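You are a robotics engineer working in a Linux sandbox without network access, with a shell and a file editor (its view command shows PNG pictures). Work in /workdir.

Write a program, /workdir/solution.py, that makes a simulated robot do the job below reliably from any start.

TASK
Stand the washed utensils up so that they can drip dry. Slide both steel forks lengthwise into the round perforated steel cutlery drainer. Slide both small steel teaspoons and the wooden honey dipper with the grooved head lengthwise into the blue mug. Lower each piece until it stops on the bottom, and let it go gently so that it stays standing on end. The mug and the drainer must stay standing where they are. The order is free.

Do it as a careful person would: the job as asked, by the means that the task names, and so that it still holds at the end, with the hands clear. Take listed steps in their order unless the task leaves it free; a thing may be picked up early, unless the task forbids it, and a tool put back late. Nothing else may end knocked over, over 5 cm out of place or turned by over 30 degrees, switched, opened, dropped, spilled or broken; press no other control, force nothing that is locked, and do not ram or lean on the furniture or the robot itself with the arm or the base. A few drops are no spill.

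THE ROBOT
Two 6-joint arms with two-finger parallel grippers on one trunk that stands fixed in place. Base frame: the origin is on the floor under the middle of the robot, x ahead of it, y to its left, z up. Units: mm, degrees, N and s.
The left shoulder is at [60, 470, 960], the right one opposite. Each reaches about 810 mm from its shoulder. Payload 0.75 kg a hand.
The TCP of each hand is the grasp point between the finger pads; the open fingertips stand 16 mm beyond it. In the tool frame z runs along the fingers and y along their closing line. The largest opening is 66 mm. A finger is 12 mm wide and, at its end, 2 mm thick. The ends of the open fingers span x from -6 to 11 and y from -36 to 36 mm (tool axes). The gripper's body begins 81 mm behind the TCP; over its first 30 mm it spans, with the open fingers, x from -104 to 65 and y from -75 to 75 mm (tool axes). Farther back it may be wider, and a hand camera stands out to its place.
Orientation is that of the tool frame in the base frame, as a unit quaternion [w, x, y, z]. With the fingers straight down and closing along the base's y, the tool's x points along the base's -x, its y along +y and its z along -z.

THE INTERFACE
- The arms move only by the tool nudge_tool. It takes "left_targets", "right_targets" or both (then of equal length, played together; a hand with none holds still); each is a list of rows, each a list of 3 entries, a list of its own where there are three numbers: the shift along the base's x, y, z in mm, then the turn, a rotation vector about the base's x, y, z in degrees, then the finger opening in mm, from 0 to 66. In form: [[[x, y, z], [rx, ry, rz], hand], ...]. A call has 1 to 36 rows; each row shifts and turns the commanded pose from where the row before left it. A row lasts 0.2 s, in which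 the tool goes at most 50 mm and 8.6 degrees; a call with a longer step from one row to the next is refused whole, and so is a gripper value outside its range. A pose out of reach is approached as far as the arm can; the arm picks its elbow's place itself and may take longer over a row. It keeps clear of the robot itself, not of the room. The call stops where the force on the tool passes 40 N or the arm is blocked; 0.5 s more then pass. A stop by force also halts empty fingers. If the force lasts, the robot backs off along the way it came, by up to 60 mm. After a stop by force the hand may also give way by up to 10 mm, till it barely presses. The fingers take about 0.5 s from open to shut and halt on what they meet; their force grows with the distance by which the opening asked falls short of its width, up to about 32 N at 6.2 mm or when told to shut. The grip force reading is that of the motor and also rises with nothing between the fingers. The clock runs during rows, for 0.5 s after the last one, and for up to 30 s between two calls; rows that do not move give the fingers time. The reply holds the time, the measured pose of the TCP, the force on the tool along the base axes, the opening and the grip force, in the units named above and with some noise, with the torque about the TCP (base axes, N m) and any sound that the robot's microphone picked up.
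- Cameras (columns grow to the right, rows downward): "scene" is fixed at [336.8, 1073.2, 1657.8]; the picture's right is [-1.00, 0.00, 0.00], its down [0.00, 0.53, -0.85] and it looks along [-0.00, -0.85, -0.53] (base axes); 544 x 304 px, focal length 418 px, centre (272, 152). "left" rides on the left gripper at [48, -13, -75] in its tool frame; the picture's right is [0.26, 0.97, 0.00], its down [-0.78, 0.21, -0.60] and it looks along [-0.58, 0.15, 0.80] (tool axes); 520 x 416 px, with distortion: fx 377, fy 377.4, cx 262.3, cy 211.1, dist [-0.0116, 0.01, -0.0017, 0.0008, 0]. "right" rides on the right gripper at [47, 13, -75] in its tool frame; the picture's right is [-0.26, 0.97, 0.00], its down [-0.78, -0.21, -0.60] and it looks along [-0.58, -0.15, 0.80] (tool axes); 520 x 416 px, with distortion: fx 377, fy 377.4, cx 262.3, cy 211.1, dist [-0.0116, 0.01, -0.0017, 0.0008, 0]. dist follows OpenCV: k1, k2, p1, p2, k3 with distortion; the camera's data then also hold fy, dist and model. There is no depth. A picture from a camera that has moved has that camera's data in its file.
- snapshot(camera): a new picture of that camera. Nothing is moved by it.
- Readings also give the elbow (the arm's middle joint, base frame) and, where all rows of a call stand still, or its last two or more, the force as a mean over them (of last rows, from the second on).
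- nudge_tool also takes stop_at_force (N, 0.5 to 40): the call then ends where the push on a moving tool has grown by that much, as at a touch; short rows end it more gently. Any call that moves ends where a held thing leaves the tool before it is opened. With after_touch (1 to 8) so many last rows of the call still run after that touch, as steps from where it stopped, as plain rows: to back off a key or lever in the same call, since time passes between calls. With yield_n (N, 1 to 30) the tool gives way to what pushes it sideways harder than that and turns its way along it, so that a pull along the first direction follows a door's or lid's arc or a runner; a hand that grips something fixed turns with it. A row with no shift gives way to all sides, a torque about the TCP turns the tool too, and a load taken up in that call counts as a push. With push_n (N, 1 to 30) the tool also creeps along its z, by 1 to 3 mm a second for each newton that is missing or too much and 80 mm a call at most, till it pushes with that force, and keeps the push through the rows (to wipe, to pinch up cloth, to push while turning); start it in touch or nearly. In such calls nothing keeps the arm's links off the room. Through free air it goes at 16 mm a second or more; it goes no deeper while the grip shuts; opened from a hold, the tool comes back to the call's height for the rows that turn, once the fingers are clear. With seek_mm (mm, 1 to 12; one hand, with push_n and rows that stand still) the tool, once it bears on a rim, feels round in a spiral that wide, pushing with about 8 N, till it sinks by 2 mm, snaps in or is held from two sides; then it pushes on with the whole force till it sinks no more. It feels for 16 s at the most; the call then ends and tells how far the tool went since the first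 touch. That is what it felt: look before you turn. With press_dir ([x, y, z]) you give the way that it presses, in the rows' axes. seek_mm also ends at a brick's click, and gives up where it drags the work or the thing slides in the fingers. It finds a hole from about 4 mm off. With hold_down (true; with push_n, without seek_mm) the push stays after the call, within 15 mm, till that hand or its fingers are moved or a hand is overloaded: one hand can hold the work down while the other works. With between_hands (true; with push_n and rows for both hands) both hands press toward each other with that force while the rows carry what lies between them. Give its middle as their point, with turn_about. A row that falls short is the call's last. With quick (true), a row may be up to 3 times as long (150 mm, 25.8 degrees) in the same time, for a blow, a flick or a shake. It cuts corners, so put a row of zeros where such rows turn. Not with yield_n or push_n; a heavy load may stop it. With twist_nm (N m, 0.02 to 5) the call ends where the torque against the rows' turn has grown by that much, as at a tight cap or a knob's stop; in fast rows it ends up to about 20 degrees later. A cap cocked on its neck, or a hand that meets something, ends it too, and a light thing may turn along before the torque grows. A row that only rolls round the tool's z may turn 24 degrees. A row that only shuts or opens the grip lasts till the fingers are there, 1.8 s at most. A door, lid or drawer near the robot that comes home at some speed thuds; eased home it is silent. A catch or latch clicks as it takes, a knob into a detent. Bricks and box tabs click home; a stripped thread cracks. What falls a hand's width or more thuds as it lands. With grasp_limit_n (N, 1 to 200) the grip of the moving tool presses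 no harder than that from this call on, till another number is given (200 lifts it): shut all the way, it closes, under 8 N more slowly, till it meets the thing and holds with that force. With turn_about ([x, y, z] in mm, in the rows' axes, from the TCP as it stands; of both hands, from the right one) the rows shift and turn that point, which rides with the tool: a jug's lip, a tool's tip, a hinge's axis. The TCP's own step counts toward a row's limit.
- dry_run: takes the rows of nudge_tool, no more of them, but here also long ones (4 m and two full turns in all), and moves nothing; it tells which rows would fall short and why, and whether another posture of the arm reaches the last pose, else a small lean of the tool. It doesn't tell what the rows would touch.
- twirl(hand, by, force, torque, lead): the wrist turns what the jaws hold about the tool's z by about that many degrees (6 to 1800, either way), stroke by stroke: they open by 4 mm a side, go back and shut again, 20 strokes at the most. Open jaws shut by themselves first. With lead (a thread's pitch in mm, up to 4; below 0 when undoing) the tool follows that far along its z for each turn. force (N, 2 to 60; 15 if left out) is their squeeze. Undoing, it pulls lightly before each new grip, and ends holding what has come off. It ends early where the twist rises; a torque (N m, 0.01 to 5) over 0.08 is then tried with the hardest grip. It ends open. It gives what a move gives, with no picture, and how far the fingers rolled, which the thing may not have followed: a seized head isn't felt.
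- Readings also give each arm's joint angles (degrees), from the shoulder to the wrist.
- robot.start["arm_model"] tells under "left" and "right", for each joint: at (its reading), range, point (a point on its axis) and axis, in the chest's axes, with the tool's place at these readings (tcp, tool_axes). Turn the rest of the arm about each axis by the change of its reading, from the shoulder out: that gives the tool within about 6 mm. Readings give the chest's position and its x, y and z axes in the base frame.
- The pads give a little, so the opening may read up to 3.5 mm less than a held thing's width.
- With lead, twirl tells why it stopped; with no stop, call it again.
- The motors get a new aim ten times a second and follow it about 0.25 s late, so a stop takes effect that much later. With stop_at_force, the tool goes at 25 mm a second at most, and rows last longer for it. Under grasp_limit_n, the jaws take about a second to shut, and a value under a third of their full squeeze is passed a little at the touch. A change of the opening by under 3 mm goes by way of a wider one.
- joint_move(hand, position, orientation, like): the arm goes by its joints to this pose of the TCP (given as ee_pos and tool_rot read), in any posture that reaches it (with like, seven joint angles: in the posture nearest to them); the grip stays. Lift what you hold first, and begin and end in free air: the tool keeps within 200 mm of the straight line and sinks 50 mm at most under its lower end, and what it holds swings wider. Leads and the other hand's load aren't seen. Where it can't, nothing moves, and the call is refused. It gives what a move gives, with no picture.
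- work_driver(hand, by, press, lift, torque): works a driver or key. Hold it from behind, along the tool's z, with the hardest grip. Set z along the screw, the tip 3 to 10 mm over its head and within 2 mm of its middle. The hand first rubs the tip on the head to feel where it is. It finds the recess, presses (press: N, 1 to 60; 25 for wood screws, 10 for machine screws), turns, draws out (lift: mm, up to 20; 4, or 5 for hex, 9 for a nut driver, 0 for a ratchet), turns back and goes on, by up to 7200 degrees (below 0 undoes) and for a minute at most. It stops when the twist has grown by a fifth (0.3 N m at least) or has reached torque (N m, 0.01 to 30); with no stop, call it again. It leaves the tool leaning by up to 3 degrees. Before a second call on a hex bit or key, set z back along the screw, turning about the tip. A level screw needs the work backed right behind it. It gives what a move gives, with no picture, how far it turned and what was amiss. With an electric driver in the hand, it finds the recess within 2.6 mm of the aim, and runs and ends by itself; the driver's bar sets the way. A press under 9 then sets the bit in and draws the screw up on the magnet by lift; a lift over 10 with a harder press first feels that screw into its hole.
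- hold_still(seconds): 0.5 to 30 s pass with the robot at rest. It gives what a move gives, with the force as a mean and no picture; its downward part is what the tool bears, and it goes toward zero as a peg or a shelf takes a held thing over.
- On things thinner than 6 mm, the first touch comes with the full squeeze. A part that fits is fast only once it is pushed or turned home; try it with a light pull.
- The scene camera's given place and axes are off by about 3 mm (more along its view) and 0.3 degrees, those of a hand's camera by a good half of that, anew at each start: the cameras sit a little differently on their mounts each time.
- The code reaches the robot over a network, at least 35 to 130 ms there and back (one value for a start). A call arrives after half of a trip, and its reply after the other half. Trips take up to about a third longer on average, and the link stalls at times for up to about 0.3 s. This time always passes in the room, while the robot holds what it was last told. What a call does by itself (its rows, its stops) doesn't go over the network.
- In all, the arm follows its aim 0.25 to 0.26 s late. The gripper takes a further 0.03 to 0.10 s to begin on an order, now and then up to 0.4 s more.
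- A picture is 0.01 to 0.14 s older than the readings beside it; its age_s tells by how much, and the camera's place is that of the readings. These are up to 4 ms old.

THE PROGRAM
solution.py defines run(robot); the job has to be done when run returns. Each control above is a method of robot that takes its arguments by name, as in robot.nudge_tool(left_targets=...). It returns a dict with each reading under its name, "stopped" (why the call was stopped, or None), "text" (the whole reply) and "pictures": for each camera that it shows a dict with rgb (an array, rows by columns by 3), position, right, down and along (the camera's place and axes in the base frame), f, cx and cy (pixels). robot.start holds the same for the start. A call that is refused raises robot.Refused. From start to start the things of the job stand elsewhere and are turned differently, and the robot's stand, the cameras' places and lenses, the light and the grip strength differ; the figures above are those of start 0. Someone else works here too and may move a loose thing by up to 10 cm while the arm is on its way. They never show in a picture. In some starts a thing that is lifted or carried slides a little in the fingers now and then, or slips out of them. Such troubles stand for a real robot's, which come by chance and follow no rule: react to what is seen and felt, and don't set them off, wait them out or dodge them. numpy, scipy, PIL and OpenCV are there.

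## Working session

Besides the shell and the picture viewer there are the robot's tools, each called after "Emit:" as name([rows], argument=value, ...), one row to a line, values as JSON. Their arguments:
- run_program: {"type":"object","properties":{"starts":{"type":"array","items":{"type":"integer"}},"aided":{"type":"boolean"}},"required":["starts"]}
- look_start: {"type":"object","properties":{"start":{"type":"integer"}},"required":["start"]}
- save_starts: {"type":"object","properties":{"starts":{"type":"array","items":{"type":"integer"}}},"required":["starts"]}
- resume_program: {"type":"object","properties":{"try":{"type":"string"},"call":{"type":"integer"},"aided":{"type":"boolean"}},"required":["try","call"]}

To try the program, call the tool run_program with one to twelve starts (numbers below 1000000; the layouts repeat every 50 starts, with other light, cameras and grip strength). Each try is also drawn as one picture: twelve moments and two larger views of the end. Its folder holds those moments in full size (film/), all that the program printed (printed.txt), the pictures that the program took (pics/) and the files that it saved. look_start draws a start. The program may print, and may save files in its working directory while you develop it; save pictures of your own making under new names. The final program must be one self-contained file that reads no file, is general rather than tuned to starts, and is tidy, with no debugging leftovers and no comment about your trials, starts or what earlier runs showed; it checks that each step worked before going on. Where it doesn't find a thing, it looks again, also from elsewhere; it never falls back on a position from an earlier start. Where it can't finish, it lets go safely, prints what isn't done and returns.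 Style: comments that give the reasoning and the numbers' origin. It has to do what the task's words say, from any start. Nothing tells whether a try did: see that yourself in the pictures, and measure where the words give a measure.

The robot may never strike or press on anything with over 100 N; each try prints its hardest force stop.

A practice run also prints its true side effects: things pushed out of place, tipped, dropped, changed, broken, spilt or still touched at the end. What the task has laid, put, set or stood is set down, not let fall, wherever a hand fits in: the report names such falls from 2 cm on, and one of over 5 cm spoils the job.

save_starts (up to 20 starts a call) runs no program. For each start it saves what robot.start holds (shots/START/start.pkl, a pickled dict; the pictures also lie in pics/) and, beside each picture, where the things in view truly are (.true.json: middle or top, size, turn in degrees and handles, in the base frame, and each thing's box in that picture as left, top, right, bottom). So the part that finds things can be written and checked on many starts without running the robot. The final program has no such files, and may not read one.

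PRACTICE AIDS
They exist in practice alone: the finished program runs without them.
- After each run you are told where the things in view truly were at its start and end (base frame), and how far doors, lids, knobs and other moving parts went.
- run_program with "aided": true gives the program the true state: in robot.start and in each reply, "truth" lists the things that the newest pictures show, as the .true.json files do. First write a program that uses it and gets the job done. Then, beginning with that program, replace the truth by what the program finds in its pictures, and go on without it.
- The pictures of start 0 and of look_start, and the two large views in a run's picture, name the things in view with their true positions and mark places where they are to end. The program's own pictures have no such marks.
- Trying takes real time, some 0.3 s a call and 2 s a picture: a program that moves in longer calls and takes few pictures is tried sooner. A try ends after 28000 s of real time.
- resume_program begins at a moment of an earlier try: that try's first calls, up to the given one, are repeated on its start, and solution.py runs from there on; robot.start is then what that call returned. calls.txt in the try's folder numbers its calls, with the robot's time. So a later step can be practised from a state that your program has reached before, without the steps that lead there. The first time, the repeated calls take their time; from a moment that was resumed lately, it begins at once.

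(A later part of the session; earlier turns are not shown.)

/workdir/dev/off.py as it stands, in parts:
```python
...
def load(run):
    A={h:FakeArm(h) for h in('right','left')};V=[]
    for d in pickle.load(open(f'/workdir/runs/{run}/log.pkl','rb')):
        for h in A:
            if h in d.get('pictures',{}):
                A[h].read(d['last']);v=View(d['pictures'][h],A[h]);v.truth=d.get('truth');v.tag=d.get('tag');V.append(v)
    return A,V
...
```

Emit:
run_program(starts=[154,155,157,158,159,160,162,165,170,173])

```text
start 154: the program ran to its end; ended at 947 s after 479 calls; force stops 0; side effects: none; picture: runs/043_start154/film.png
truly, at the start (base frame, mm): fork middle [359.0, -290.0, 911.0], turned 87.0 degrees; fork middle [405.0, -280.0, 911.0], turned -90.0 degrees; teaspoon middle [328.0, 213.0, 907.0], turned -108.0 degrees; small spoon middle [409.0, 234.0, 902.0], turned 0.0 degrees; honey dipper middle [469.0, -228.0, 909.0], turned 0.0 degrees; mug middle [365.0, -79.0, 947.0], turned -178.0 degrees; black plate middle [519.0, 21.0, 1168.0], turned -80.0 degrees; cutlery drainer middle [591.0, -203.0, 967.0], turned -92.0 degrees; dish cloth middle [617.0, -314.0, 910.0], its own corners [[516.0, -270.0, 903.0], [524.0, -368.0, 912.0], [714.0, -330.0, 919.0], [712.0, -284.0, 903.0]], 39% lying open; drinking glass middle [555.0, -53.0, 1034.0], turned -89.0 degrees; drinking glass middle [591.0, 113.0, 1034.0], turned -10.0 degrees; deep bowl middle [620.0, 38.0, 1158.0], turned -77.0 degrees; nylon fork middle [699.0, -164.0, 998.0], turned -21.0 degrees; drinking glass middle [623.0, -41.0, 1034.0], turned -69.0 degrees; bamboo dish rack middle [651.0, 44.0, 1021.0], turned -80.0 degrees; flowered plate middle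 [667.0, 47.0, 1183.0], turned -77.0 degrees
truly, at the end (base frame, mm): fork middle [547.0, -196.0, 1000.0], turned -13.0 degrees; fork middle [593.0, -247.0, 1000.0], turned 83.0 degrees; teaspoon middle [412.0, -80.0, 975.0], turned 168.0 degrees; mug top [383.0, -78.0, 907.0], turned -178.0 degrees; small spoon middle [385.0, -104.0, 973.0], turned -18.0 degrees; honey dipper middle [381.0, -49.0, 985.0], turned 15.0 degrees; black plate middle [519.0, 21.0, 1168.0], turned -80.0 degrees; drinking glass middle [591.0, 113.0, 1034.0], turned -10.0 degrees; mug middle [365.0, -79.0, 947.0], turned -178.0 degrees; cutlery drainer middle [591.0, -203.0, 967.0], turned -92.0 degrees; dish cloth middle [617.0, -314.0, 910.0], its own corners [[516.0, -270.0, 903.0], [524.0, -368.0, 912.0], [714.0, -330.0, 919.0], [712.0, -284.0, 903.0]], 39% lying open
Setback: the teaspoon is no longer where it was seen.
A fork was set down in the drainer, but does not show plainly there.
All five pieces were stood up.

start 155: the program ran to its end; ended at 994 s after 514 calls; force stops 0; side effects: none; picture: runs/043_start155/film.png
truly, at the start (base frame, mm): fork middle [351.0, -206.0, 911.0], turned 87.0 degrees; cutlery drainer top [570.0, -144.0, 903.0], turned 152.0 degrees; fork middle [405.0, -230.0, 911.0], turned -90.0 degrees; teaspoon middle [337.0, 238.0, 907.0], turned 93.0 degrees; small spoon middle [409.0, 284.0, 902.0], turned 0.0 degrees; honey dipper middle [469.0, -178.0, 909.0], turned 0.0 degrees; mug middle [372.0, -16.0, 947.0], turned -2.0 degrees; black plate middle [519.0, 71.0, 1168.0], turned -80.0 degrees; drinking glass middle [555.0, -3.0, 1034.0], turned -89.0 degrees; cutlery drainer middle [569.0, -144.0, 967.0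], turned 170.0 degrees; drinking glass middle [591.0, 163.0, 1034.0], turned -10.0 degrees; deep bowl middle [620.0, 88.0, 1158.0], turned -77.0 degrees; drinking glass middle [623.0, 9.0, 1034.0], turned -69.0 degrees; dish cloth middle [617.0, -264.0, 910.0], its own corners [[516.0, -220.0, 903.0], [524.0, -317.0, 912.0], [714.0, -280.0, 919.0], [712.0, -234.0, 903.0]], 39% lying open; bamboo dish rack middle [651.0, 94.0, 1021.0], turned -80.0 degrees; flowered plate middle [667.0, 97.0, 1183.0], turned -77.0 degrees
truly, at the end (base frame, mm): fork middle [528.0, -161.0, 1000.0], turned 12.0 degrees; fork middle [582.0, -184.0, 998.0], turned 109.0 degrees; teaspoon middle [356.0, -41.0, 974.0], turned 86.0 degrees; mug top [354.0, -15.0, 907.0], turned -2.0 degrees; small spoon middle [366.0, -24.0, 964.0], turned 27.0 degrees; honey dipper middle [325.0, -18.0, 985.0], turned -29.0 degrees; black plate middle [519.0, 71.0, 1168.0], turned -80.0 degrees; drinking glass middle [591.0, 163.0, 1034.0], turned -10.0 degrees; deep bowl middle [620.0, 88.0, 1158.0], turned -77.0 degrees; cutlery drainer middle [569.0, -144.0, 967.0], turned 170.0 degrees; dish cloth middle [617.0, -264.0, 910.0], its own corners [[516.0, -220.0, 903.0], [524.0, -317.0, 912.0], [714.0, -280.0, 919.0], [712.0, -234.0, 903.0]], 39% lying open; mug middle [372.0, -16.0, 947.0], turned -2.0 degrees; flowered plate middle [667.0, 97.0, 1183.0], turned -77.0 degrees
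truly, parts that move: tap spout turns from -15 (shut) to 50 (open) degrees: 0 at the start, 0 to 0 on the way, 0 at the end
Setback: the fork is no longer where it was seen.
A teaspoon was set down in the mug, but does not show plainly there.
All five pieces were stood up.

start 157: the program ran to its end; ended at 969 s after 503 calls; force stops 0; side effects: none; picture: runs/043_start157/film.png
truly, at the start (base frame, mm): fork middle [345.0, -280.0, 911.0], turned -90.0 degrees; cutlery drainer top [610.0, -178.0, 903.0], turned -90.0 degrees; fork middle [399.0, -295.0, 911.0], turned -89.0 degrees; teaspoon middle [335.0, 223.0, 907.0], turned 78.0 degrees; small spoon middle [409.0, 234.0, 902.0], turned 0.0 degrees; honey dipper middle [469.0, -228.0, 909.0], turned 0.0 degrees; mug middle [376.0, -88.0, 947.0], turned -128.0 degrees; black plate middle [519.0, 21.0, 1168.0], turned -80.0 degrees; drinking glass middle [555.0, -53.0, 1034.0], turned -89.0 degrees; drinking glass middle [591.0, 113.0, 1034.0], turned -10.0 degrees; deep bowl middle [620.0, 38.0, 1158.0], turned -77.0 degrees; drinking glass middle [623.0, -41.0, 1034.0], turned -69.0 degrees; bamboo dish rack middle [651.0, 44.0, 1021.0], turned -80.0 degrees; cutlery drainer middle [610.0, -179.0, 967.0], turned -72.0 degrees; flowered plate middle [667.0, 47.0, 1183.0], turned -77.0 degrees; dish cloth middle [617.0, -314.0, 910.0], its own corners [[516.0, -270.0, 903.0], [524.0, -368.0, 912.0], [714.0, -330.0, 919.0], [712.0, -284.0, 903.0]], 39% lying open
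truly, at the end (base frame, mm): fork middle [615.0, -224.0, 1000.0], turned 91.0 degrees; cutlery drainer top [610.0, -178.0, 903.0], turned -90.0 degrees; fork middle [572.0, -195.0, 998.0], turned 29.0 degrees; teaspoon middle [390.0, -102.0, 974.0], turned 95.0 degrees; mug top [387.0, -74.0, 907.0], turned -128.0 degrees; small spoon middle [369.0, -88.0, 971.0], turned -26.0 degrees; honey dipper middle [378.0, -47.0, 984.0], turned 16.0 degrees; black plate middle [519.0, 21.0, 1168.0], turned -80.0 degrees; mug middle [376.0, -88.0, 947.0], turned -128.0 degrees; drinking glass middle [591.0, 113.0, 1034.0], turned -10.0 degrees; dish cloth middle [617.0, -314.0, 910.0], its own corners [[516.0, -270.0, 903.0], [524.0, -367.0, 912.0], [714.0, -330.0, 919.0], [712.0, -284.0, 903.0]], 39% lying open; cutlery drainer middle [610.0, -179.0, 967.0], turned -72.0 degrees
truly, parts that move: pan cupboard door turns from 0 (shut) to 92 (open) degrees: 0 at the start, 0 to 0 on the way, 0 at the end
Setback: the fork is no longer where it was seen.
A fork was set down in the drainer, but does not show plainly there.
All five pieces were stood up.

start 158: the program ran to its end; ended at 1021 s after 551 calls; force stops 0; side effects: none; picture: runs/043_start158/film.png
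truly, at the start (base frame, mm): fork middle [291.0, -193.0, 911.0], turned -85.0 degrees; fork middle [355.0, -230.0, 911.0], turned -90.0 degrees; teaspoon middle [303.0, 140.0, 907.0], turned -169.0 degrees; small spoon middle [359.0, 284.0, 902.0], turned 0.0 degrees; honey dipper middle [419.0, -178.0, 909.0], turned 0.0 degrees; mug middle [327.0, 10.0, 947.0], turned -92.0 degrees; black plate middle [469.0, 71.0, 1168.0], turned -80.0 degrees; drinking glass middle [505.0, -3.0, 1034.0], turned -89.0 degrees; drinking glass middle [541.0, 163.0, 1034.0], turned -10.0 degrees; deep bowl middle [570.0, 88.0, 1158.0], turned -77.0 degrees; drinking glass middle [573.0, 9.0, 1034.0], turned -69.0 degrees; bamboo dish rack middle [601.0, 94.0, 1021.0], turned -80.0 degrees; cutlery drainer middle [560.0, -129.0, 967.0], turned -72.0 degrees; flowered plate middle [617.0, 97.0, 1183.0], turned -77.0 degrees; grey-rimmed plate middle [645.0, 106.0, 1158.0], turned -78.0 degrees; drinking glass middle [642.0, 22.0, 1034.0], turned -51.0 degrees
truly, at the end (base frame, mm): fork middle [520.0, -143.0, 999.0], turned 25.0 degrees; fork middle [555.0, -173.0, 1000.0], turned 83.0 degrees; teaspoon middle [341.0, 51.0, 974.0], turned -130.0 degrees; mug top [327.0, 28.0, 907.0], turned -92.0 degrees; small spoon middle [330.0, 1.0, 973.0], turned 22.0 degrees; honey dipper middle [298.0, 31.0, 985.0], turned -54.0 degrees; black plate middle [469.0, 71.0, 1168.0], turned -80.0 degrees; drinking glass middle [541.0, 163.0, 1034.0], turned -10.0 degrees; deep bowl middle [570.0, 88.0, 1158.0], turned -77.0 degrees; dish cloth middle [567.0, -264.0, 910.0], its own corners [[466.0, -220.0, 903.0], [474.0, -317.0, 912.0], [664.0, -280.0, 919.0], [662.0, -234.0, 903.0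]], 39% lying open; mug middle [326.0, 10.0, 947.0], turned -92.0 degrees; tap spout middle [649.0, -606.0, 1189.0], turned to 0.0 degrees (shut -15.0, open 50.0); flowered plate middle [617.0, 97.0, 1183.0], turned -77.0 degrees; grey-rimmed plate middle [645.0, 106.0, 1158.0], turned -78.0 degrees; bamboo dish rack middle [601.0, 94.0, 1021.0], turned -80.0 degrees; drinking glass middle [505.0, -3.0, 1034.0], turned -89.0 degrees
truly, parts that move: tap spout turns from -15 (shut) to 50 (open) degrees: 0 at the start, 0 to 0 on the way, 0 at the end
Setback: the fork is no longer where it was seen.
A fork was set down in the drainer, but does not show plainly there.
All five pieces were stood up.

start 159: the program ran to its end; ended at 917 s after 491 calls; force stops 0; side effects: none; picture: runs/043_start159/film.png
truly, at the start (base frame, mm): fork middle [295.0, -330.0, 911.0], turned -90.0 degrees; cutlery drainer top [560.0, -228.0, 903.0], turned -90.0 degrees; fork middle [355.0, -330.0, 911.0], turned -90.0 degrees; teaspoon middle [288.0, 191.0, 907.0], turned -94.0 degrees; small spoon middle [359.0, 184.0, 902.0], turned 0.0 degrees; honey dipper middle [419.0, -278.0, 909.0], turned 0.0 degrees; mug middle [323.0, -162.0, 947.0], turned 2.0 degrees; drinking glass middle [505.0, -103.0, 1034.0], turned -89.0 degrees; black plate middle [469.0, -29.0, 1168.0], turned -80.0 degrees; cutlery drainer middle [560.0, -229.0, 967.0], turned -72.0 degrees; dish cloth middle [567.0, -364.0, 910.0], its own corners [[466.0, -320.0, 903.0], [474.0, -418.0, 912.0], [664.0, -380.0, 919.0], [662.0, -334.0, 903.0]], 39% lying open; nylon fork middle [649.0, -214.0, 998.0], turned -21.0 degrees; deep bowl middle [570.0, -12.0, 1158.0], turned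 -77.0 degrees; deep nylon spoon middle [687.0, -198.0, 1021.0], turned -61.0 degrees; utensil pot middle [659.0, -188.0, 963.0], turned -90.0 degrees; flowered plate middle [617.0, -3.0, 1183.0], turned -77.0 degrees
truly, at the end (base frame, mm): fork middle [564.0, -272.0, 999.0], turned 91.0 degrees; cutlery drainer top [560.0, -228.0, 903.0], turned -90.0 degrees; fork middle [523.0, -249.0, 999.0], turned 44.0 degrees; teaspoon middle [331.0, -160.0, 974.0], turned -177.0 degrees; small spoon middle [301.0, -192.0, 974.0], turned -7.0 degrees; honey dipper middle [297.0, -134.0, 985.0], turned -4.0 degrees; mug middle [323.0, -162.0, 947.0], turned 2.0 degrees; dish cloth middle [567.0, -364.0, 910.0], its own corners [[466.0, -320.0, 903.0], [474.0, -418.0, 912.0], [664.0, -380.0, 919.0], [662.0, -334.0, 903.0]], 39% lying open; cutlery drainer middle [560.0, -229.0, 967.0], turned -72.0 degrees; drinking glass middle [505.0, -103.0, 1034.0], turned -89.0 degrees; drinking glass middle [541.0, 63.0, 1034.0], turned -10.0 degrees; black plate middle [469.0, -29.0, 1168.0], turned -80.0 degrees; nylon fork middle [649.0, -214.0, 998.0], turned -21.0 degrees; drinking glass middle [573.0, -91.0, 1034.0], turned -69.0 degrees
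Setback: the fingers shut to 0 mm on a handle of 8 mm.
All five pieces were stood up.

start 160: the program ran to its end; ended at 956 s after 489 calls; force stops 0; side effects: none; picture: runs/043_start160/film.png
truly, at the start (base frame, mm): fork middle [286.0, -327.0, 911.0], turned -78.0 degrees; fork middle [355.0, -330.0, 911.0], turned -90.0 degrees; teaspoon middle [263.0, 141.0, 907.0], turned -91.0 degrees; small spoon middle [359.0, 184.0, 902.0], turned 0.0 degrees; honey dipper middle [419.0, -278.0, 909.0], turned 0.0 degrees; mug middle [305.0, -137.0, 947.0], turned 20.0 degrees; dish cloth middle [567.0, -364.0, 910.0], its own corners [[466.0, -320.0, 903.0], [474.0, -418.0, 912.0], [664.0, -380.0, 919.0], [662.0, -334.0, 903.0]], 39% lying open; cutlery drainer middle [560.0, -229.0, 967.0], turned -72.0 degrees; drinking glass middle [505.0, -103.0, 1034.0], turned -89.0 degrees; nylon fork middle [649.0, -214.0, 998.0], turned -21.0 degrees; black plate middle [469.0, -29.0, 1168.0], turned -80.0 degrees; deep nylon spoon middle [687.0, -198.0, 1021.0], turned -61.0 degrees; sponge middle [705.0, -314.0, 962.0]; utensil pot middle [659.0, -188.0, 963.0], turned -90.0 degrees; lid middle [756.0, -320.0, 1109.0], turned -30.0 degrees; wire caddy middle [734.0, -300.0, 982.0], turned -90.0 degrees
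truly, at the end (base frame, mm): fork middle [573.0, -272.0, 1000.0], turned 103.0 degrees; fork middle [516.0, -240.0, 1001.0], turned 37.0 degrees; teaspoon middle [315.0, -147.0, 974.0], turned 161.0 degrees; small spoon middle [282.0, -171.0, 974.0], turned -6.0 degrees; honey dipper middle [287.0, -114.0, 985.0], turned -63.0 degrees; mug middle [305.0, -137.0, 947.0], turned 20.0 degrees; dish cloth middle [566.0, -364.0, 910.0], its own corners [[466.0, -320.0, 903.0], [474.0, -418.0, 912.0], [664.0, -380.0, 919.0], [662.0, -334.0, 903.0]], 39% lying open; cutlery drainer middle [560.0, -229.0, 967.0], turned -72.0 degrees; drinking glass middle [505.0, -103.0, 1034.0], turned -89.0 degrees; black plate middle [469.0, -29.0, 1168.0], turned -80.0 degrees; nylon fork middle [649.0, -214.0, 998.0], turned -21.0 degrees
Setback: the right arm was stopped: stopped in row 9 (right hand): the held thing left the tool; the commanded pose is now the measured one.
A fork was set down in the drainer, but does not show plainly there.
All five pieces were stood up.

start 162: the program ran to its end; ended at 907 s after 459 calls; force stops 0; side effects: none; picture: runs/043_start162/film.png
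truly, at the start (base frame, mm): fork middle [345.0, -280.0, 911.0], turned -90.0 degrees; fork middle [405.0, -280.0, 911.0], turned -90.0 degrees; teaspoon middle [372.0, 106.0, 907.0], turned 16.0 degrees; small spoon middle [409.0, 234.0, 902.0], turned 0.0 degrees; honey dipper middle [469.0, -228.0, 909.0], turned 0.0 degrees; mug middle [349.0, -50.0, 947.0], turned 104.0 degrees; black plate middle [519.0, 21.0, 1168.0], turned -80.0 degrees; drinking glass middle [555.0, -53.0, 1034.0], turned -89.0 degrees; drinking glass middle [591.0, 113.0, 1034.0], turned -10.0 degrees; deep bowl middle [620.0, 38.0, 1158.0], turned -77.0 degrees; drinking glass middle [623.0, -41.0, 1034.0], turned -69.0 degrees; cutlery drainer middle [610.0, -179.0, 967.0], turned -72.0 degrees; bamboo dish rack middle [651.0, 44.0, 1021.0], turned -80.0 degrees; dish cloth middle [617.0, -314.0, 910.0], its own corners [[516.0, -270.0, 903.0], [524.0, -368.0, 912.0], [714.0, -330.0, 919.0], [712.0, -284.0, 903.0]], 39% lying open; flowered plate middle [667.0, 47.0, 1183.0], turned -77.0 degrees; nylon fork middle [699.0, -164.0, 998.0], turned -21.0 degrees
truly, at the end (base frame, mm): fork middle [595.0, -218.0, 998.0], turned 72.0 degrees; fork middle [573.0, -188.0, 997.0], turned 24.0 degrees; teaspoon middle [382.0, -67.0, 975.0], turned 163.0 degrees; mug top [353.0, -67.0, 907.0], turned 104.0 degrees; small spoon middle [366.0, -91.0, 974.0], turned -1.0 degrees; honey dipper middle [346.0, -38.0, 985.0], turned -28.0 degrees; black plate middle [519.0, 21.0, 1168.0], turned -80.0 degrees; drinking glass middle [591.0, 113.0, 1034.0], turned -10.0 degrees; mug middle [348.0, -50.0, 947.0], turned 104.0 degrees; dish cloth middle [617.0, -314.0, 910.0], its own corners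 [[516.0, -270.0, 903.0], [524.0, -368.0, 912.0], [714.0, -330.0, 919.0], [712.0, -284.0, 903.0]], 39% lying open; cutlery drainer middle [610.0, -179.0, 967.0], turned -72.0 degrees
truly, parts that move: pan cupboard door turns from 0 (shut) to 92 (open) degrees: 0 at the start, 0 to 0 on the way, 0 at the end
A fork was set down in the drainer, but does not show plainly there.
All five pieces were stood up.

start 165: the program ran to its end; ended at 962 s after 515 calls; force stops 0; side effects: none; picture: runs/043_start165/film.png
truly, at the start (base frame, mm): fork middle [395.0, -230.0, 911.0], turned -90.0 degrees; fork middle [466.0, -233.0, 911.0], turned 83.0 degrees; teaspoon middle [418.0, 91.0, 907.0], turned 104.0 degrees; small spoon middle [459.0, 284.0, 902.0], turned 0.0 degrees; honey dipper middle [519.0, -178.0, 909.0], turned 0.0 degrees; mug middle [425.0, -51.0, 947.0], turned 168.0 degrees; black plate middle [569.0, 71.0, 1168.0], turned -80.0 degrees; drinking glass middle [605.0, -3.0, 1034.0], turned -89.0 degrees; drinking glass middle [641.0, 163.0, 1034.0], turned -10.0 degrees; cutlery drainer middle [660.0, -129.0, 967.0], turned -72.0 degrees; deep bowl middle [670.0, 88.0, 1158.0], turned -77.0 degrees; drinking glass middle [673.0, 9.0, 1034.0], turned -69.0 degrees; dish cloth middle [667.0, -264.0, 910.0], its own corners [[566.0, -220.0, 903.0], [574.0, -317.0, 912.0], [764.0, -280.0, 919.0], [762.0, -234.0, 903.0]], 39% lying open; bamboo dish rack middle [701.0, 94.0, 1021.0], turned -80.0 degrees; flowered plate middle [717.0, 97.0, 1183.0], turned -77.0 degrees
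truly, at the end (base frame, mm): fork middle [635.0, -166.0, 1000.0], turned 60.0 degrees; fork middle [622.0, -117.0, 997.0], turned -11.0 degrees; teaspoon middle [454.0, -75.0, 971.0], turned 101.0 degrees; small spoon middle [445.0, -82.0, 973.0], turned 0.0 degrees; honey dipper middle [426.0, -30.0, 985.0], turned -39.0 degrees; black plate middle [569.0, 71.0, 1168.0], turned -80.0 degrees; mug middle [425.0, -51.0, 947.0], turned 169.0 degrees
truly, parts that move: tap spout turns from -15 (shut) to 50 (open) degrees: 0 at the start, 0 to 0 on the way, 0 at the end
A fork was set down in the drainer, but does not show plainly there.
All five pieces were stood up.

start 170: the program ran to its end; ended at 932 s after 485 calls; force stops 0; side effects: none; picture: runs/043_start170/film.png
truly, at the start (base frame, mm): fork middle [352.0, -252.0, 911.0], turned 87.0 degrees; cutlery drainer top [610.0, -178.0, 903.0], turned -90.0 degrees; fork middle [420.0, -291.0, 911.0], turned 91.0 degrees; teaspoon middle [351.0, 132.0, 907.0], turned 179.0 degrees; small spoon middle [409.0, 234.0, 902.0], turned 0.0 degrees; honey dipper middle [469.0, -228.0, 909.0], turned 0.0 degrees; mug middle [352.0, -72.0, 947.0], turned 51.0 degrees; black plate middle [519.0, 21.0, 1168.0], turned -80.0 degrees; drinking glass middle [555.0, -53.0, 1034.0], turned -89.0 degrees; cutlery drainer middle [610.0, -179.0, 967.0], turned -72.0 degrees; drinking glass middle [591.0, 113.0, 1034.0], turned -10.0 degrees; dish cloth middle [617.0, -314.0, 910.0], its own corners [[516.0, -270.0, 903.0], [524.0, -367.0, 912.0], [714.0, -330.0, 919.0], [712.0, -284.0, 903.0]], 39% lying open; drinking glass middle [623.0, -41.0, 1034.0], turned -69.0 degrees; deep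 bowl middle [620.0, 38.0, 1158.0], turned -77.0 degrees; nylon fork middle [700.0, -164.0, 998.0], turned -21.0 degrees; bamboo dish rack middle [651.0, 44.0, 1021.0], turned -80.0 degrees
truly, at the end (base frame, mm): fork middle [569.0, -180.0, 998.0], turned 43.0 degrees; fork middle [609.0, -169.0, 983.0], turned -103.0 degrees; teaspoon middle [367.0, -88.0, 973.0], turned 149.0 degrees; mug top [341.0, -86.0, 907.0], turned 51.0 degrees; small spoon middle [344.0, -114.0, 974.0], turned 3.0 degrees; honey dipper middle [321.0, -65.0, 985.0], turned -90.0 degrees; mug middle [352.0, -72.0, 947.0], turned 51.0 degrees; black plate middle [519.0, 21.0, 1168.0], turned -80.0 degrees; dish cloth middle [617.0, -314.0, 910.0], its own corners [[516.0, -270.0, 903.0], [524.0, -367.0, 912.0], [714.0, -330.0, 919.0], [712.0, -284.0, 903.0]], 39% lying open; cutlery drainer middle [610.0, -179.0, 967.0], turned -72.0 degrees
A fork was set down in the drainer, but does not show plainly there.
All five pieces were stood up.

start 173: the program ran to its end; ended at 1051 s after 585 calls; force stops 0; side effects: none; picture: runs/043_start173/film.png
truly, at the start (base frame, mm): fork middle [295.0, -280.0, 911.0], turned -90.0 degrees; fork middle [355.0, -280.0, 911.0], turned -90.0 degrees; teaspoon middle [361.0, 62.0, 907.0], turned -105.0 degrees; small spoon middle [359.0, 234.0, 902.0], turned 0.0 degrees; honey dipper middle [419.0, -228.0, 909.0], turned 0.0 degrees; mug middle [332.0, -109.0, 947.0], turned -1.0 degrees; drinking glass middle [505.0, -53.0, 1034.0], turned -89.0 degrees; black plate middle [469.0, 21.0, 1168.0], turned -80.0 degrees; cutlery drainer middle [532.0, -190.0, 967.0], turned -175.0 degrees; drinking glass middle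 [573.0, -41.0, 1034.0], turned -69.0 degrees; dish cloth middle [567.0, -314.0, 910.0], its own corners [[466.0, -270.0, 903.0], [474.0, -367.0, 912.0], [664.0, -330.0, 919.0], [662.0, -284.0, 903.0]], 39% lying open; deep bowl middle [570.0, 38.0, 1158.0], turned -77.0 degrees; nylon fork middle [650.0, -164.0, 998.0], turned -21.0 degrees; drinking glass middle [642.0, -28.0, 1034.0], turned -51.0 degrees; flowered plate middle [617.0, 47.0, 1183.0], turned -77.0 degrees; bamboo dish rack middle [601.0, 44.0, 1021.0], turned -80.0 degrees
truly, at the end (base frame, mm): fork middle [537.0, -235.0, 1000.0], turned 95.0 degrees; fork middle [513.0, -226.0, 998.0], turned 60.0 degrees; teaspoon middle [338.0, -95.0, 974.0], turned -161.0 degrees; mug top [314.0, -109.0, 907.0], turned -1.0 degrees; small spoon middle [311.0, -138.0, 974.0], turned 7.0 degrees; honey dipper middle [287.0, -103.0, 984.0], turned -27.0 degrees; mug middle [332.0, -109.0, 947.0], turned -1.0 degrees; black plate middle [469.0, 21.0, 1168.0], turned -80.0 degrees; cutlery drainer middle [532.0, -190.0, 967.0], turned -175.0 degrees; dish cloth middle [567.0, -314.0, 910.0], its own corners [[466.0, -270.0, 903.0], [474.0, -368.0, 912.0], [664.0, -330.0, 919.0], [662.0, -284.0, 903.0]], 39% lying open; deep bowl middle [570.0, 38.0, 1158.0], turned -77.0 degrees; drinking glass middle [505.0, -53.0, 1034.0], turned -89.0 degrees; tap spout middle [649.0, -656.0, 1189.0], turned to 0.0 degrees (shut -15.0, open 50.0); nylon fork middle [650.0, -164.0, 998.0], turned -21.0 degrees; flowered plate middle [617.0, 47.0, 1183.0], turned -77.0 degrees
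truly, parts that move: tap spout turns from -15 (shut) to 50 (open) degrees: 0 at the start, 0 to 0 on the way, 0 at the end
Setback: the teaspoon is no longer where it was seen.
A fork was set down in the drainer, but does not show plainly there.
All five pieces were stood up.
```

```bash
cd /workdir; python3 - <<'E'
import glob,cv2,json,numpy as np
def best(run,P,n,last=140):
    out=[]
    for f in sorted(glob.glob(f'runs/{run}/pics/*.json'))[-last:]:
        if 'true' in f: continue
        c=json.load(open(f))
        d=np.array(P)-np.array(c['position'])
        z=d@np.array(c['along'])
        if z<50: continue
        ff=c.get('f',c.get('fx'))
        u=c['cx']+ff*(d@np.array(c['right']))/z; v=c['cy']+ff*(d@np.array(c['down']))/z
        if 140<u<390 and 30<v<380: out.append((f[:-5]+'.png',z))
    return out
for run,P in (('043_start170',[610,-179,1020]),('043_start155',[354,-15,990])):
    o=best(run,P,3,600)
    print(run,[(f.split('/')[-1],int(z)) for f,z in o])
E
```

```text
043_start170 [('000_scene.png', 1165), ('018_right.png', 333), ('050_right.png', 230), ('052_right.png', 278), ('089_left.png', 389), ('091_left.png', 388), ('094_left.png', 469), ('096_left.png', 469), ('126_right.png', 282), ('128_right.png', 229), ('130_right.png', 286), ('165_left.png', 347), ('167_left.png', 347), ('169_left.png', 376), ('171_left.png', 376), ('186_left.png', 356), ('188_left.png', 356), ('191_left.png', 371), ('193_left.png', 371), ('220_right.png', 236), ('222_right.png', 282), ('263_right.png', 513), ('265_right.png', 513), ('508_right.png', 329)]
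043_start155 [('000_scene.png', 869), ('022_right.png', 314), ('041_left.png', 314), ('043_left.png', 325), ('045_left.png', 311), ('054_right.png', 392), ('080_right.png', 314), ('098_left.png', 308), ('101_left.png', 332), ('103_left.png', 313), ('203_right.png', 426), ('207_left.png', 228), ('209_left.png', 238), ('211_left.png', 241), ('243_right.png', 276), ('245_right.png', 276), ('248_right.png', 314), ('250_right.png', 314), ('275_left.png', 243), ('277_left.png', 241), ('279_left.png', 249), ('312_right.png', 276), ('314_right.png', 277), ('316_right.png', 269), ('318_right.png', 269), ('343_left.png', 237), ('345_left.png', 236), ('347_left.png', 243), ('350_right.png', 224), ('352_right.png', 233), ('355_right.png', 243), ('424_left.png', 313), ('426_left.png', 314), ('428_left.png', 326), ('430_left.png', 326), ('454_right.png', 236), ('456_right.png', 233), ('458_right.png', 237), ('542_right.png', 314), ('557_left.png', 315), ('559_left.png', 330), ('561_left.png', 313)]
```

View /workdir/runs/043_start170/film.png

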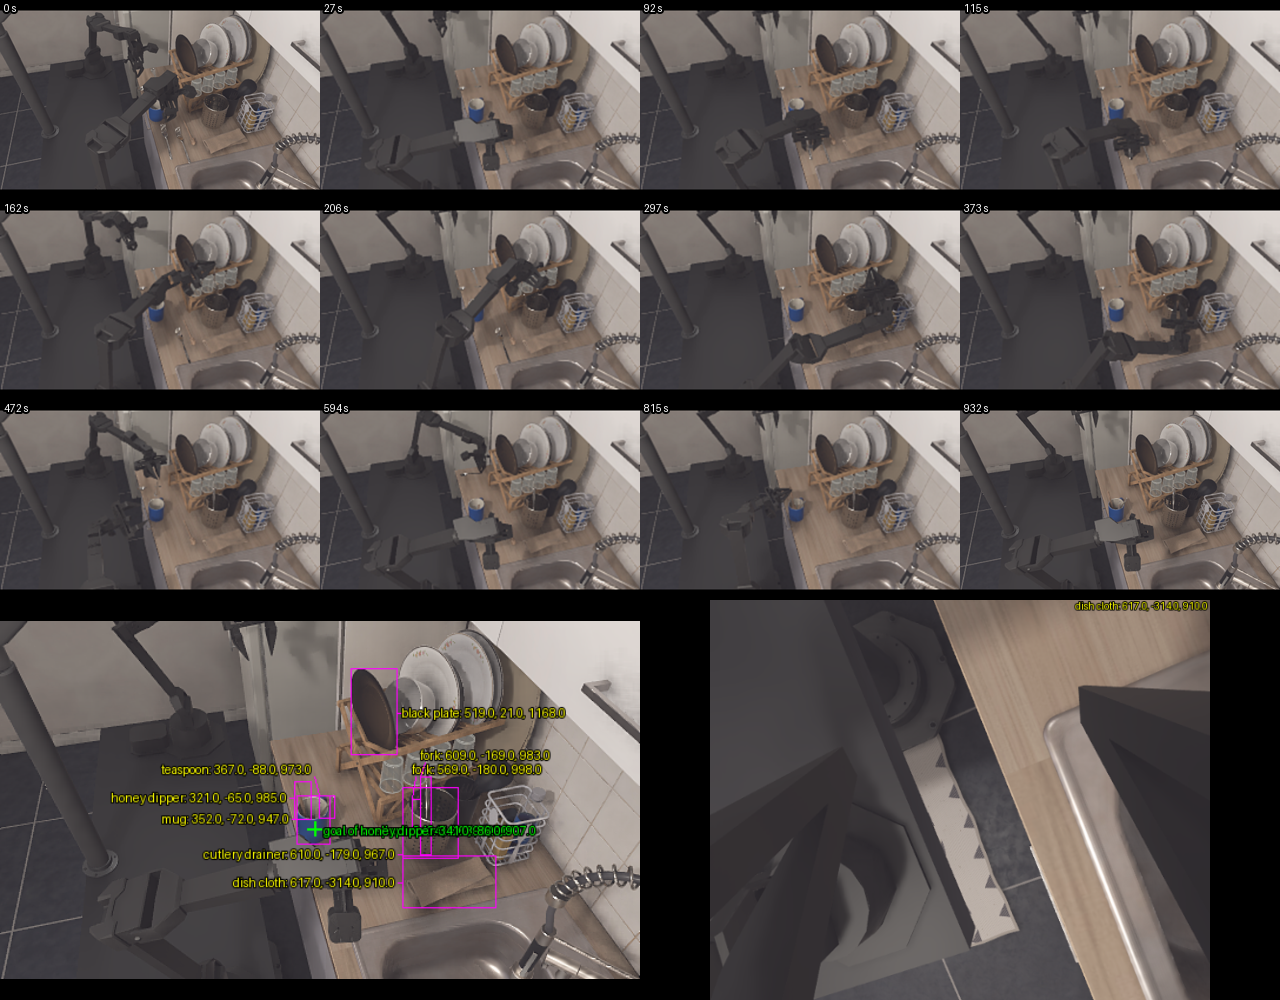

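```bash
cd /workdir; python3 - <<'E'
import cv2,numpy as np
F=['170/pics/128_right','170/pics/220_right','170/pics/222_right','170/pics/508_right','155/pics/542_right','155/pics/561_left']
I=[cv2.imread(f'runs/043_start{f}.png') for f in F]
for i,f in zip(I,F): cv2.putText(i,f,(4,14),0,.45,(0,255,255))
cv2.imwrite('v/a.png',np.vstack([np.hstack(I[k:k+3]) for k in (0,3)]))
E
md5sum solution.py; grep -n -i "open(\|imwrite\|pickle\|truth\|start [0-9]\|trial\|debug" solution.py | head
```

```text
44cbd38297dc2152085adc6587ba5350  solution.py
```

View /workdir/v/a.png

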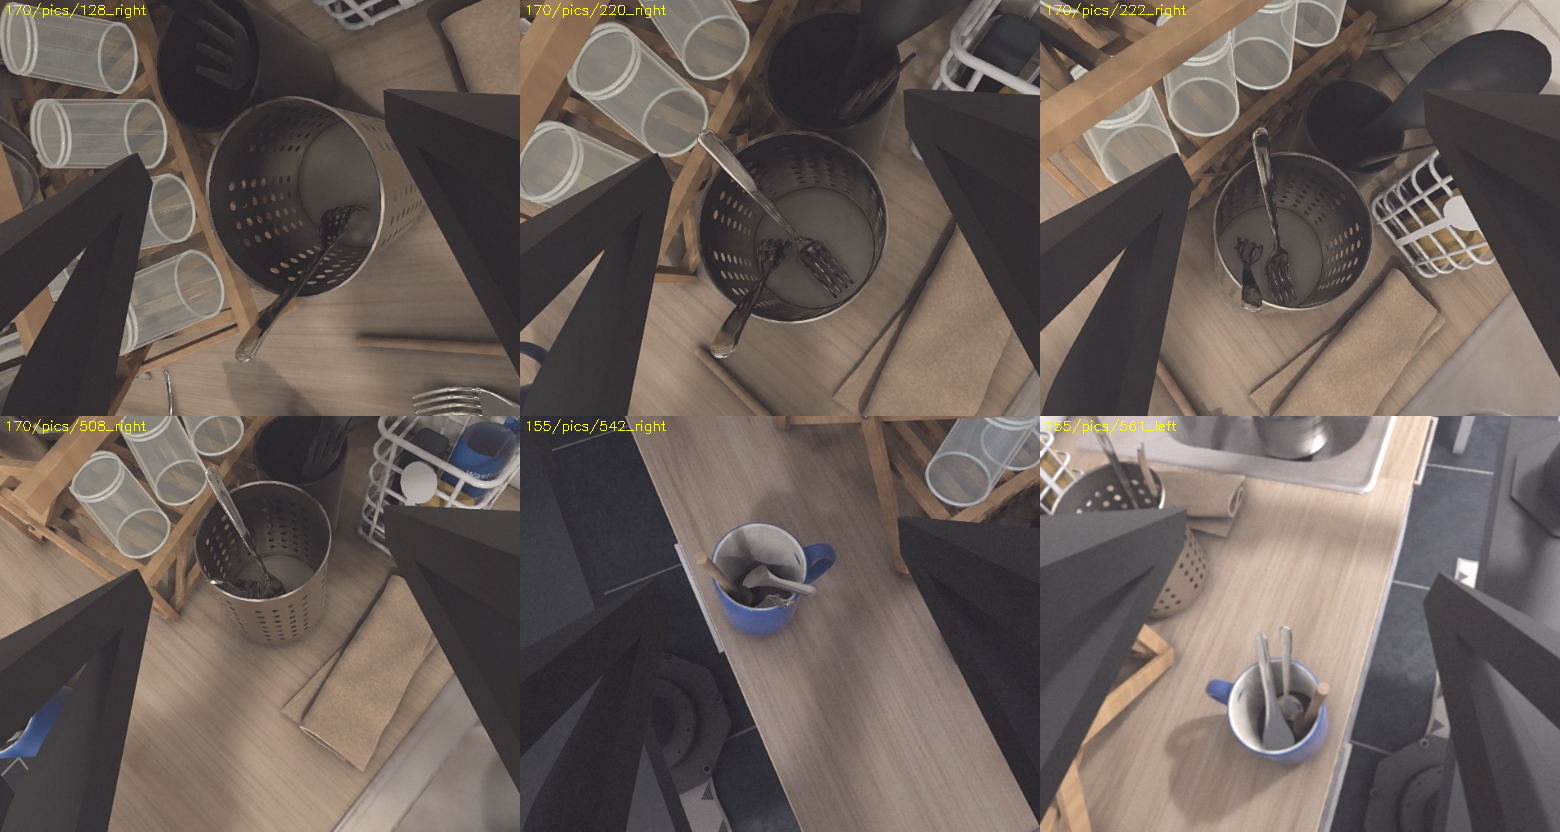

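```bash
cd /workdir; python3 - <<'E'
import cv2,glob,numpy as np
rows=[]
for r in ('042_start143','043_start160'):
    F=[f for f in sorted(glob.glob(f'runs/{r}/pics/*.png')) if 55<=int(f.split('/')[-1][:3])<=330]
    F=[F[int(k)] for k in np.linspace(0,len(F)-1,40)]
    I=[cv2.resize(cv2.imread(f),(195,156),interpolation=cv2.INTER_AREA) for f in F]
    for i,f in zip(I,F): cv2.putText(i,r[-3:]+' '+f.split('/')[-1][:5],(2,12),0,.4,(0,255,255))
    rows+=[np.hstack(I[k:k+8]) for k in range(0,40,8)]
cv2.imwrite('v/a.png',np.vstack(rows))
E
```

```text
(no output)
```

View /workdir/v/a.png

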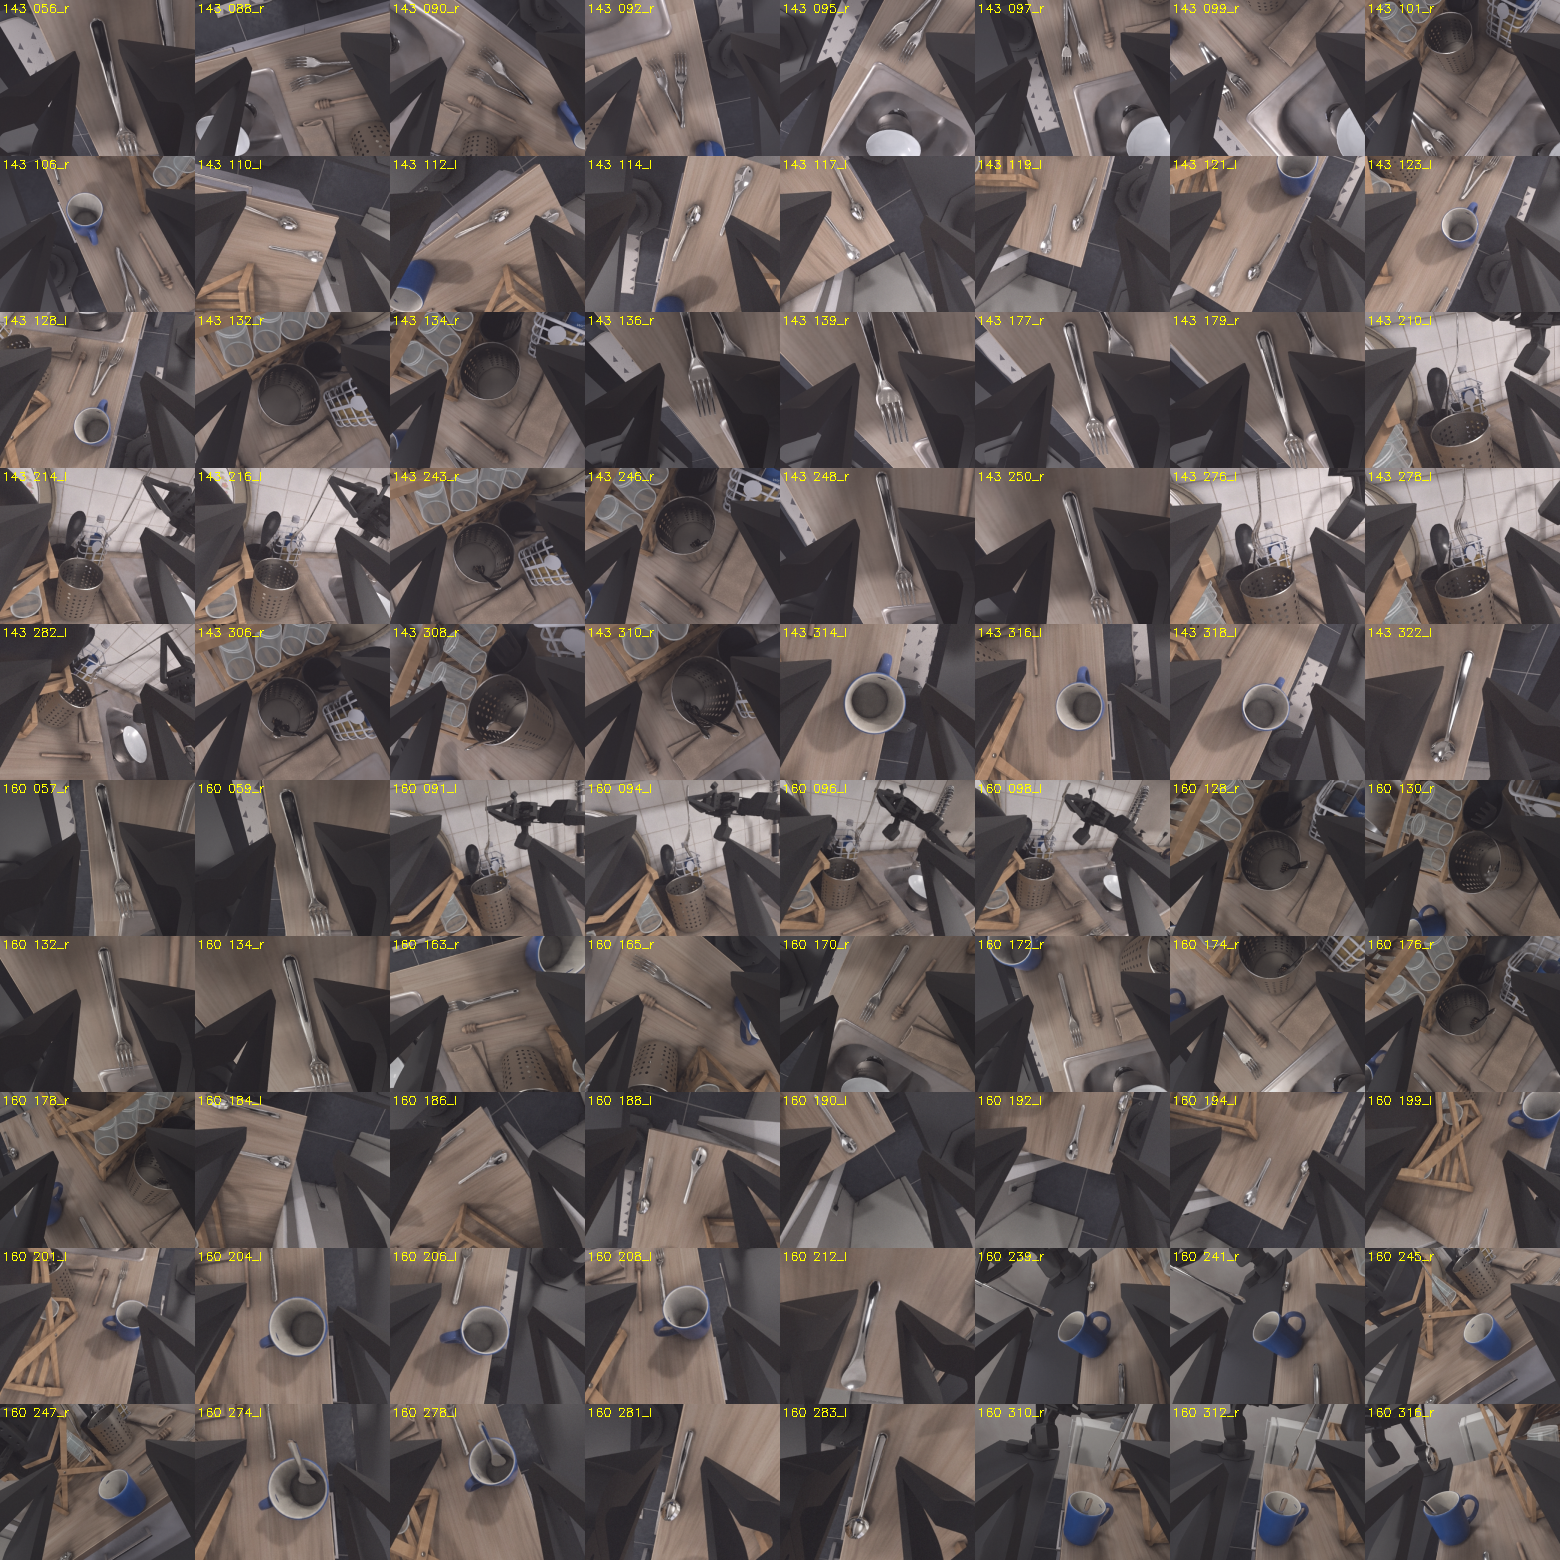

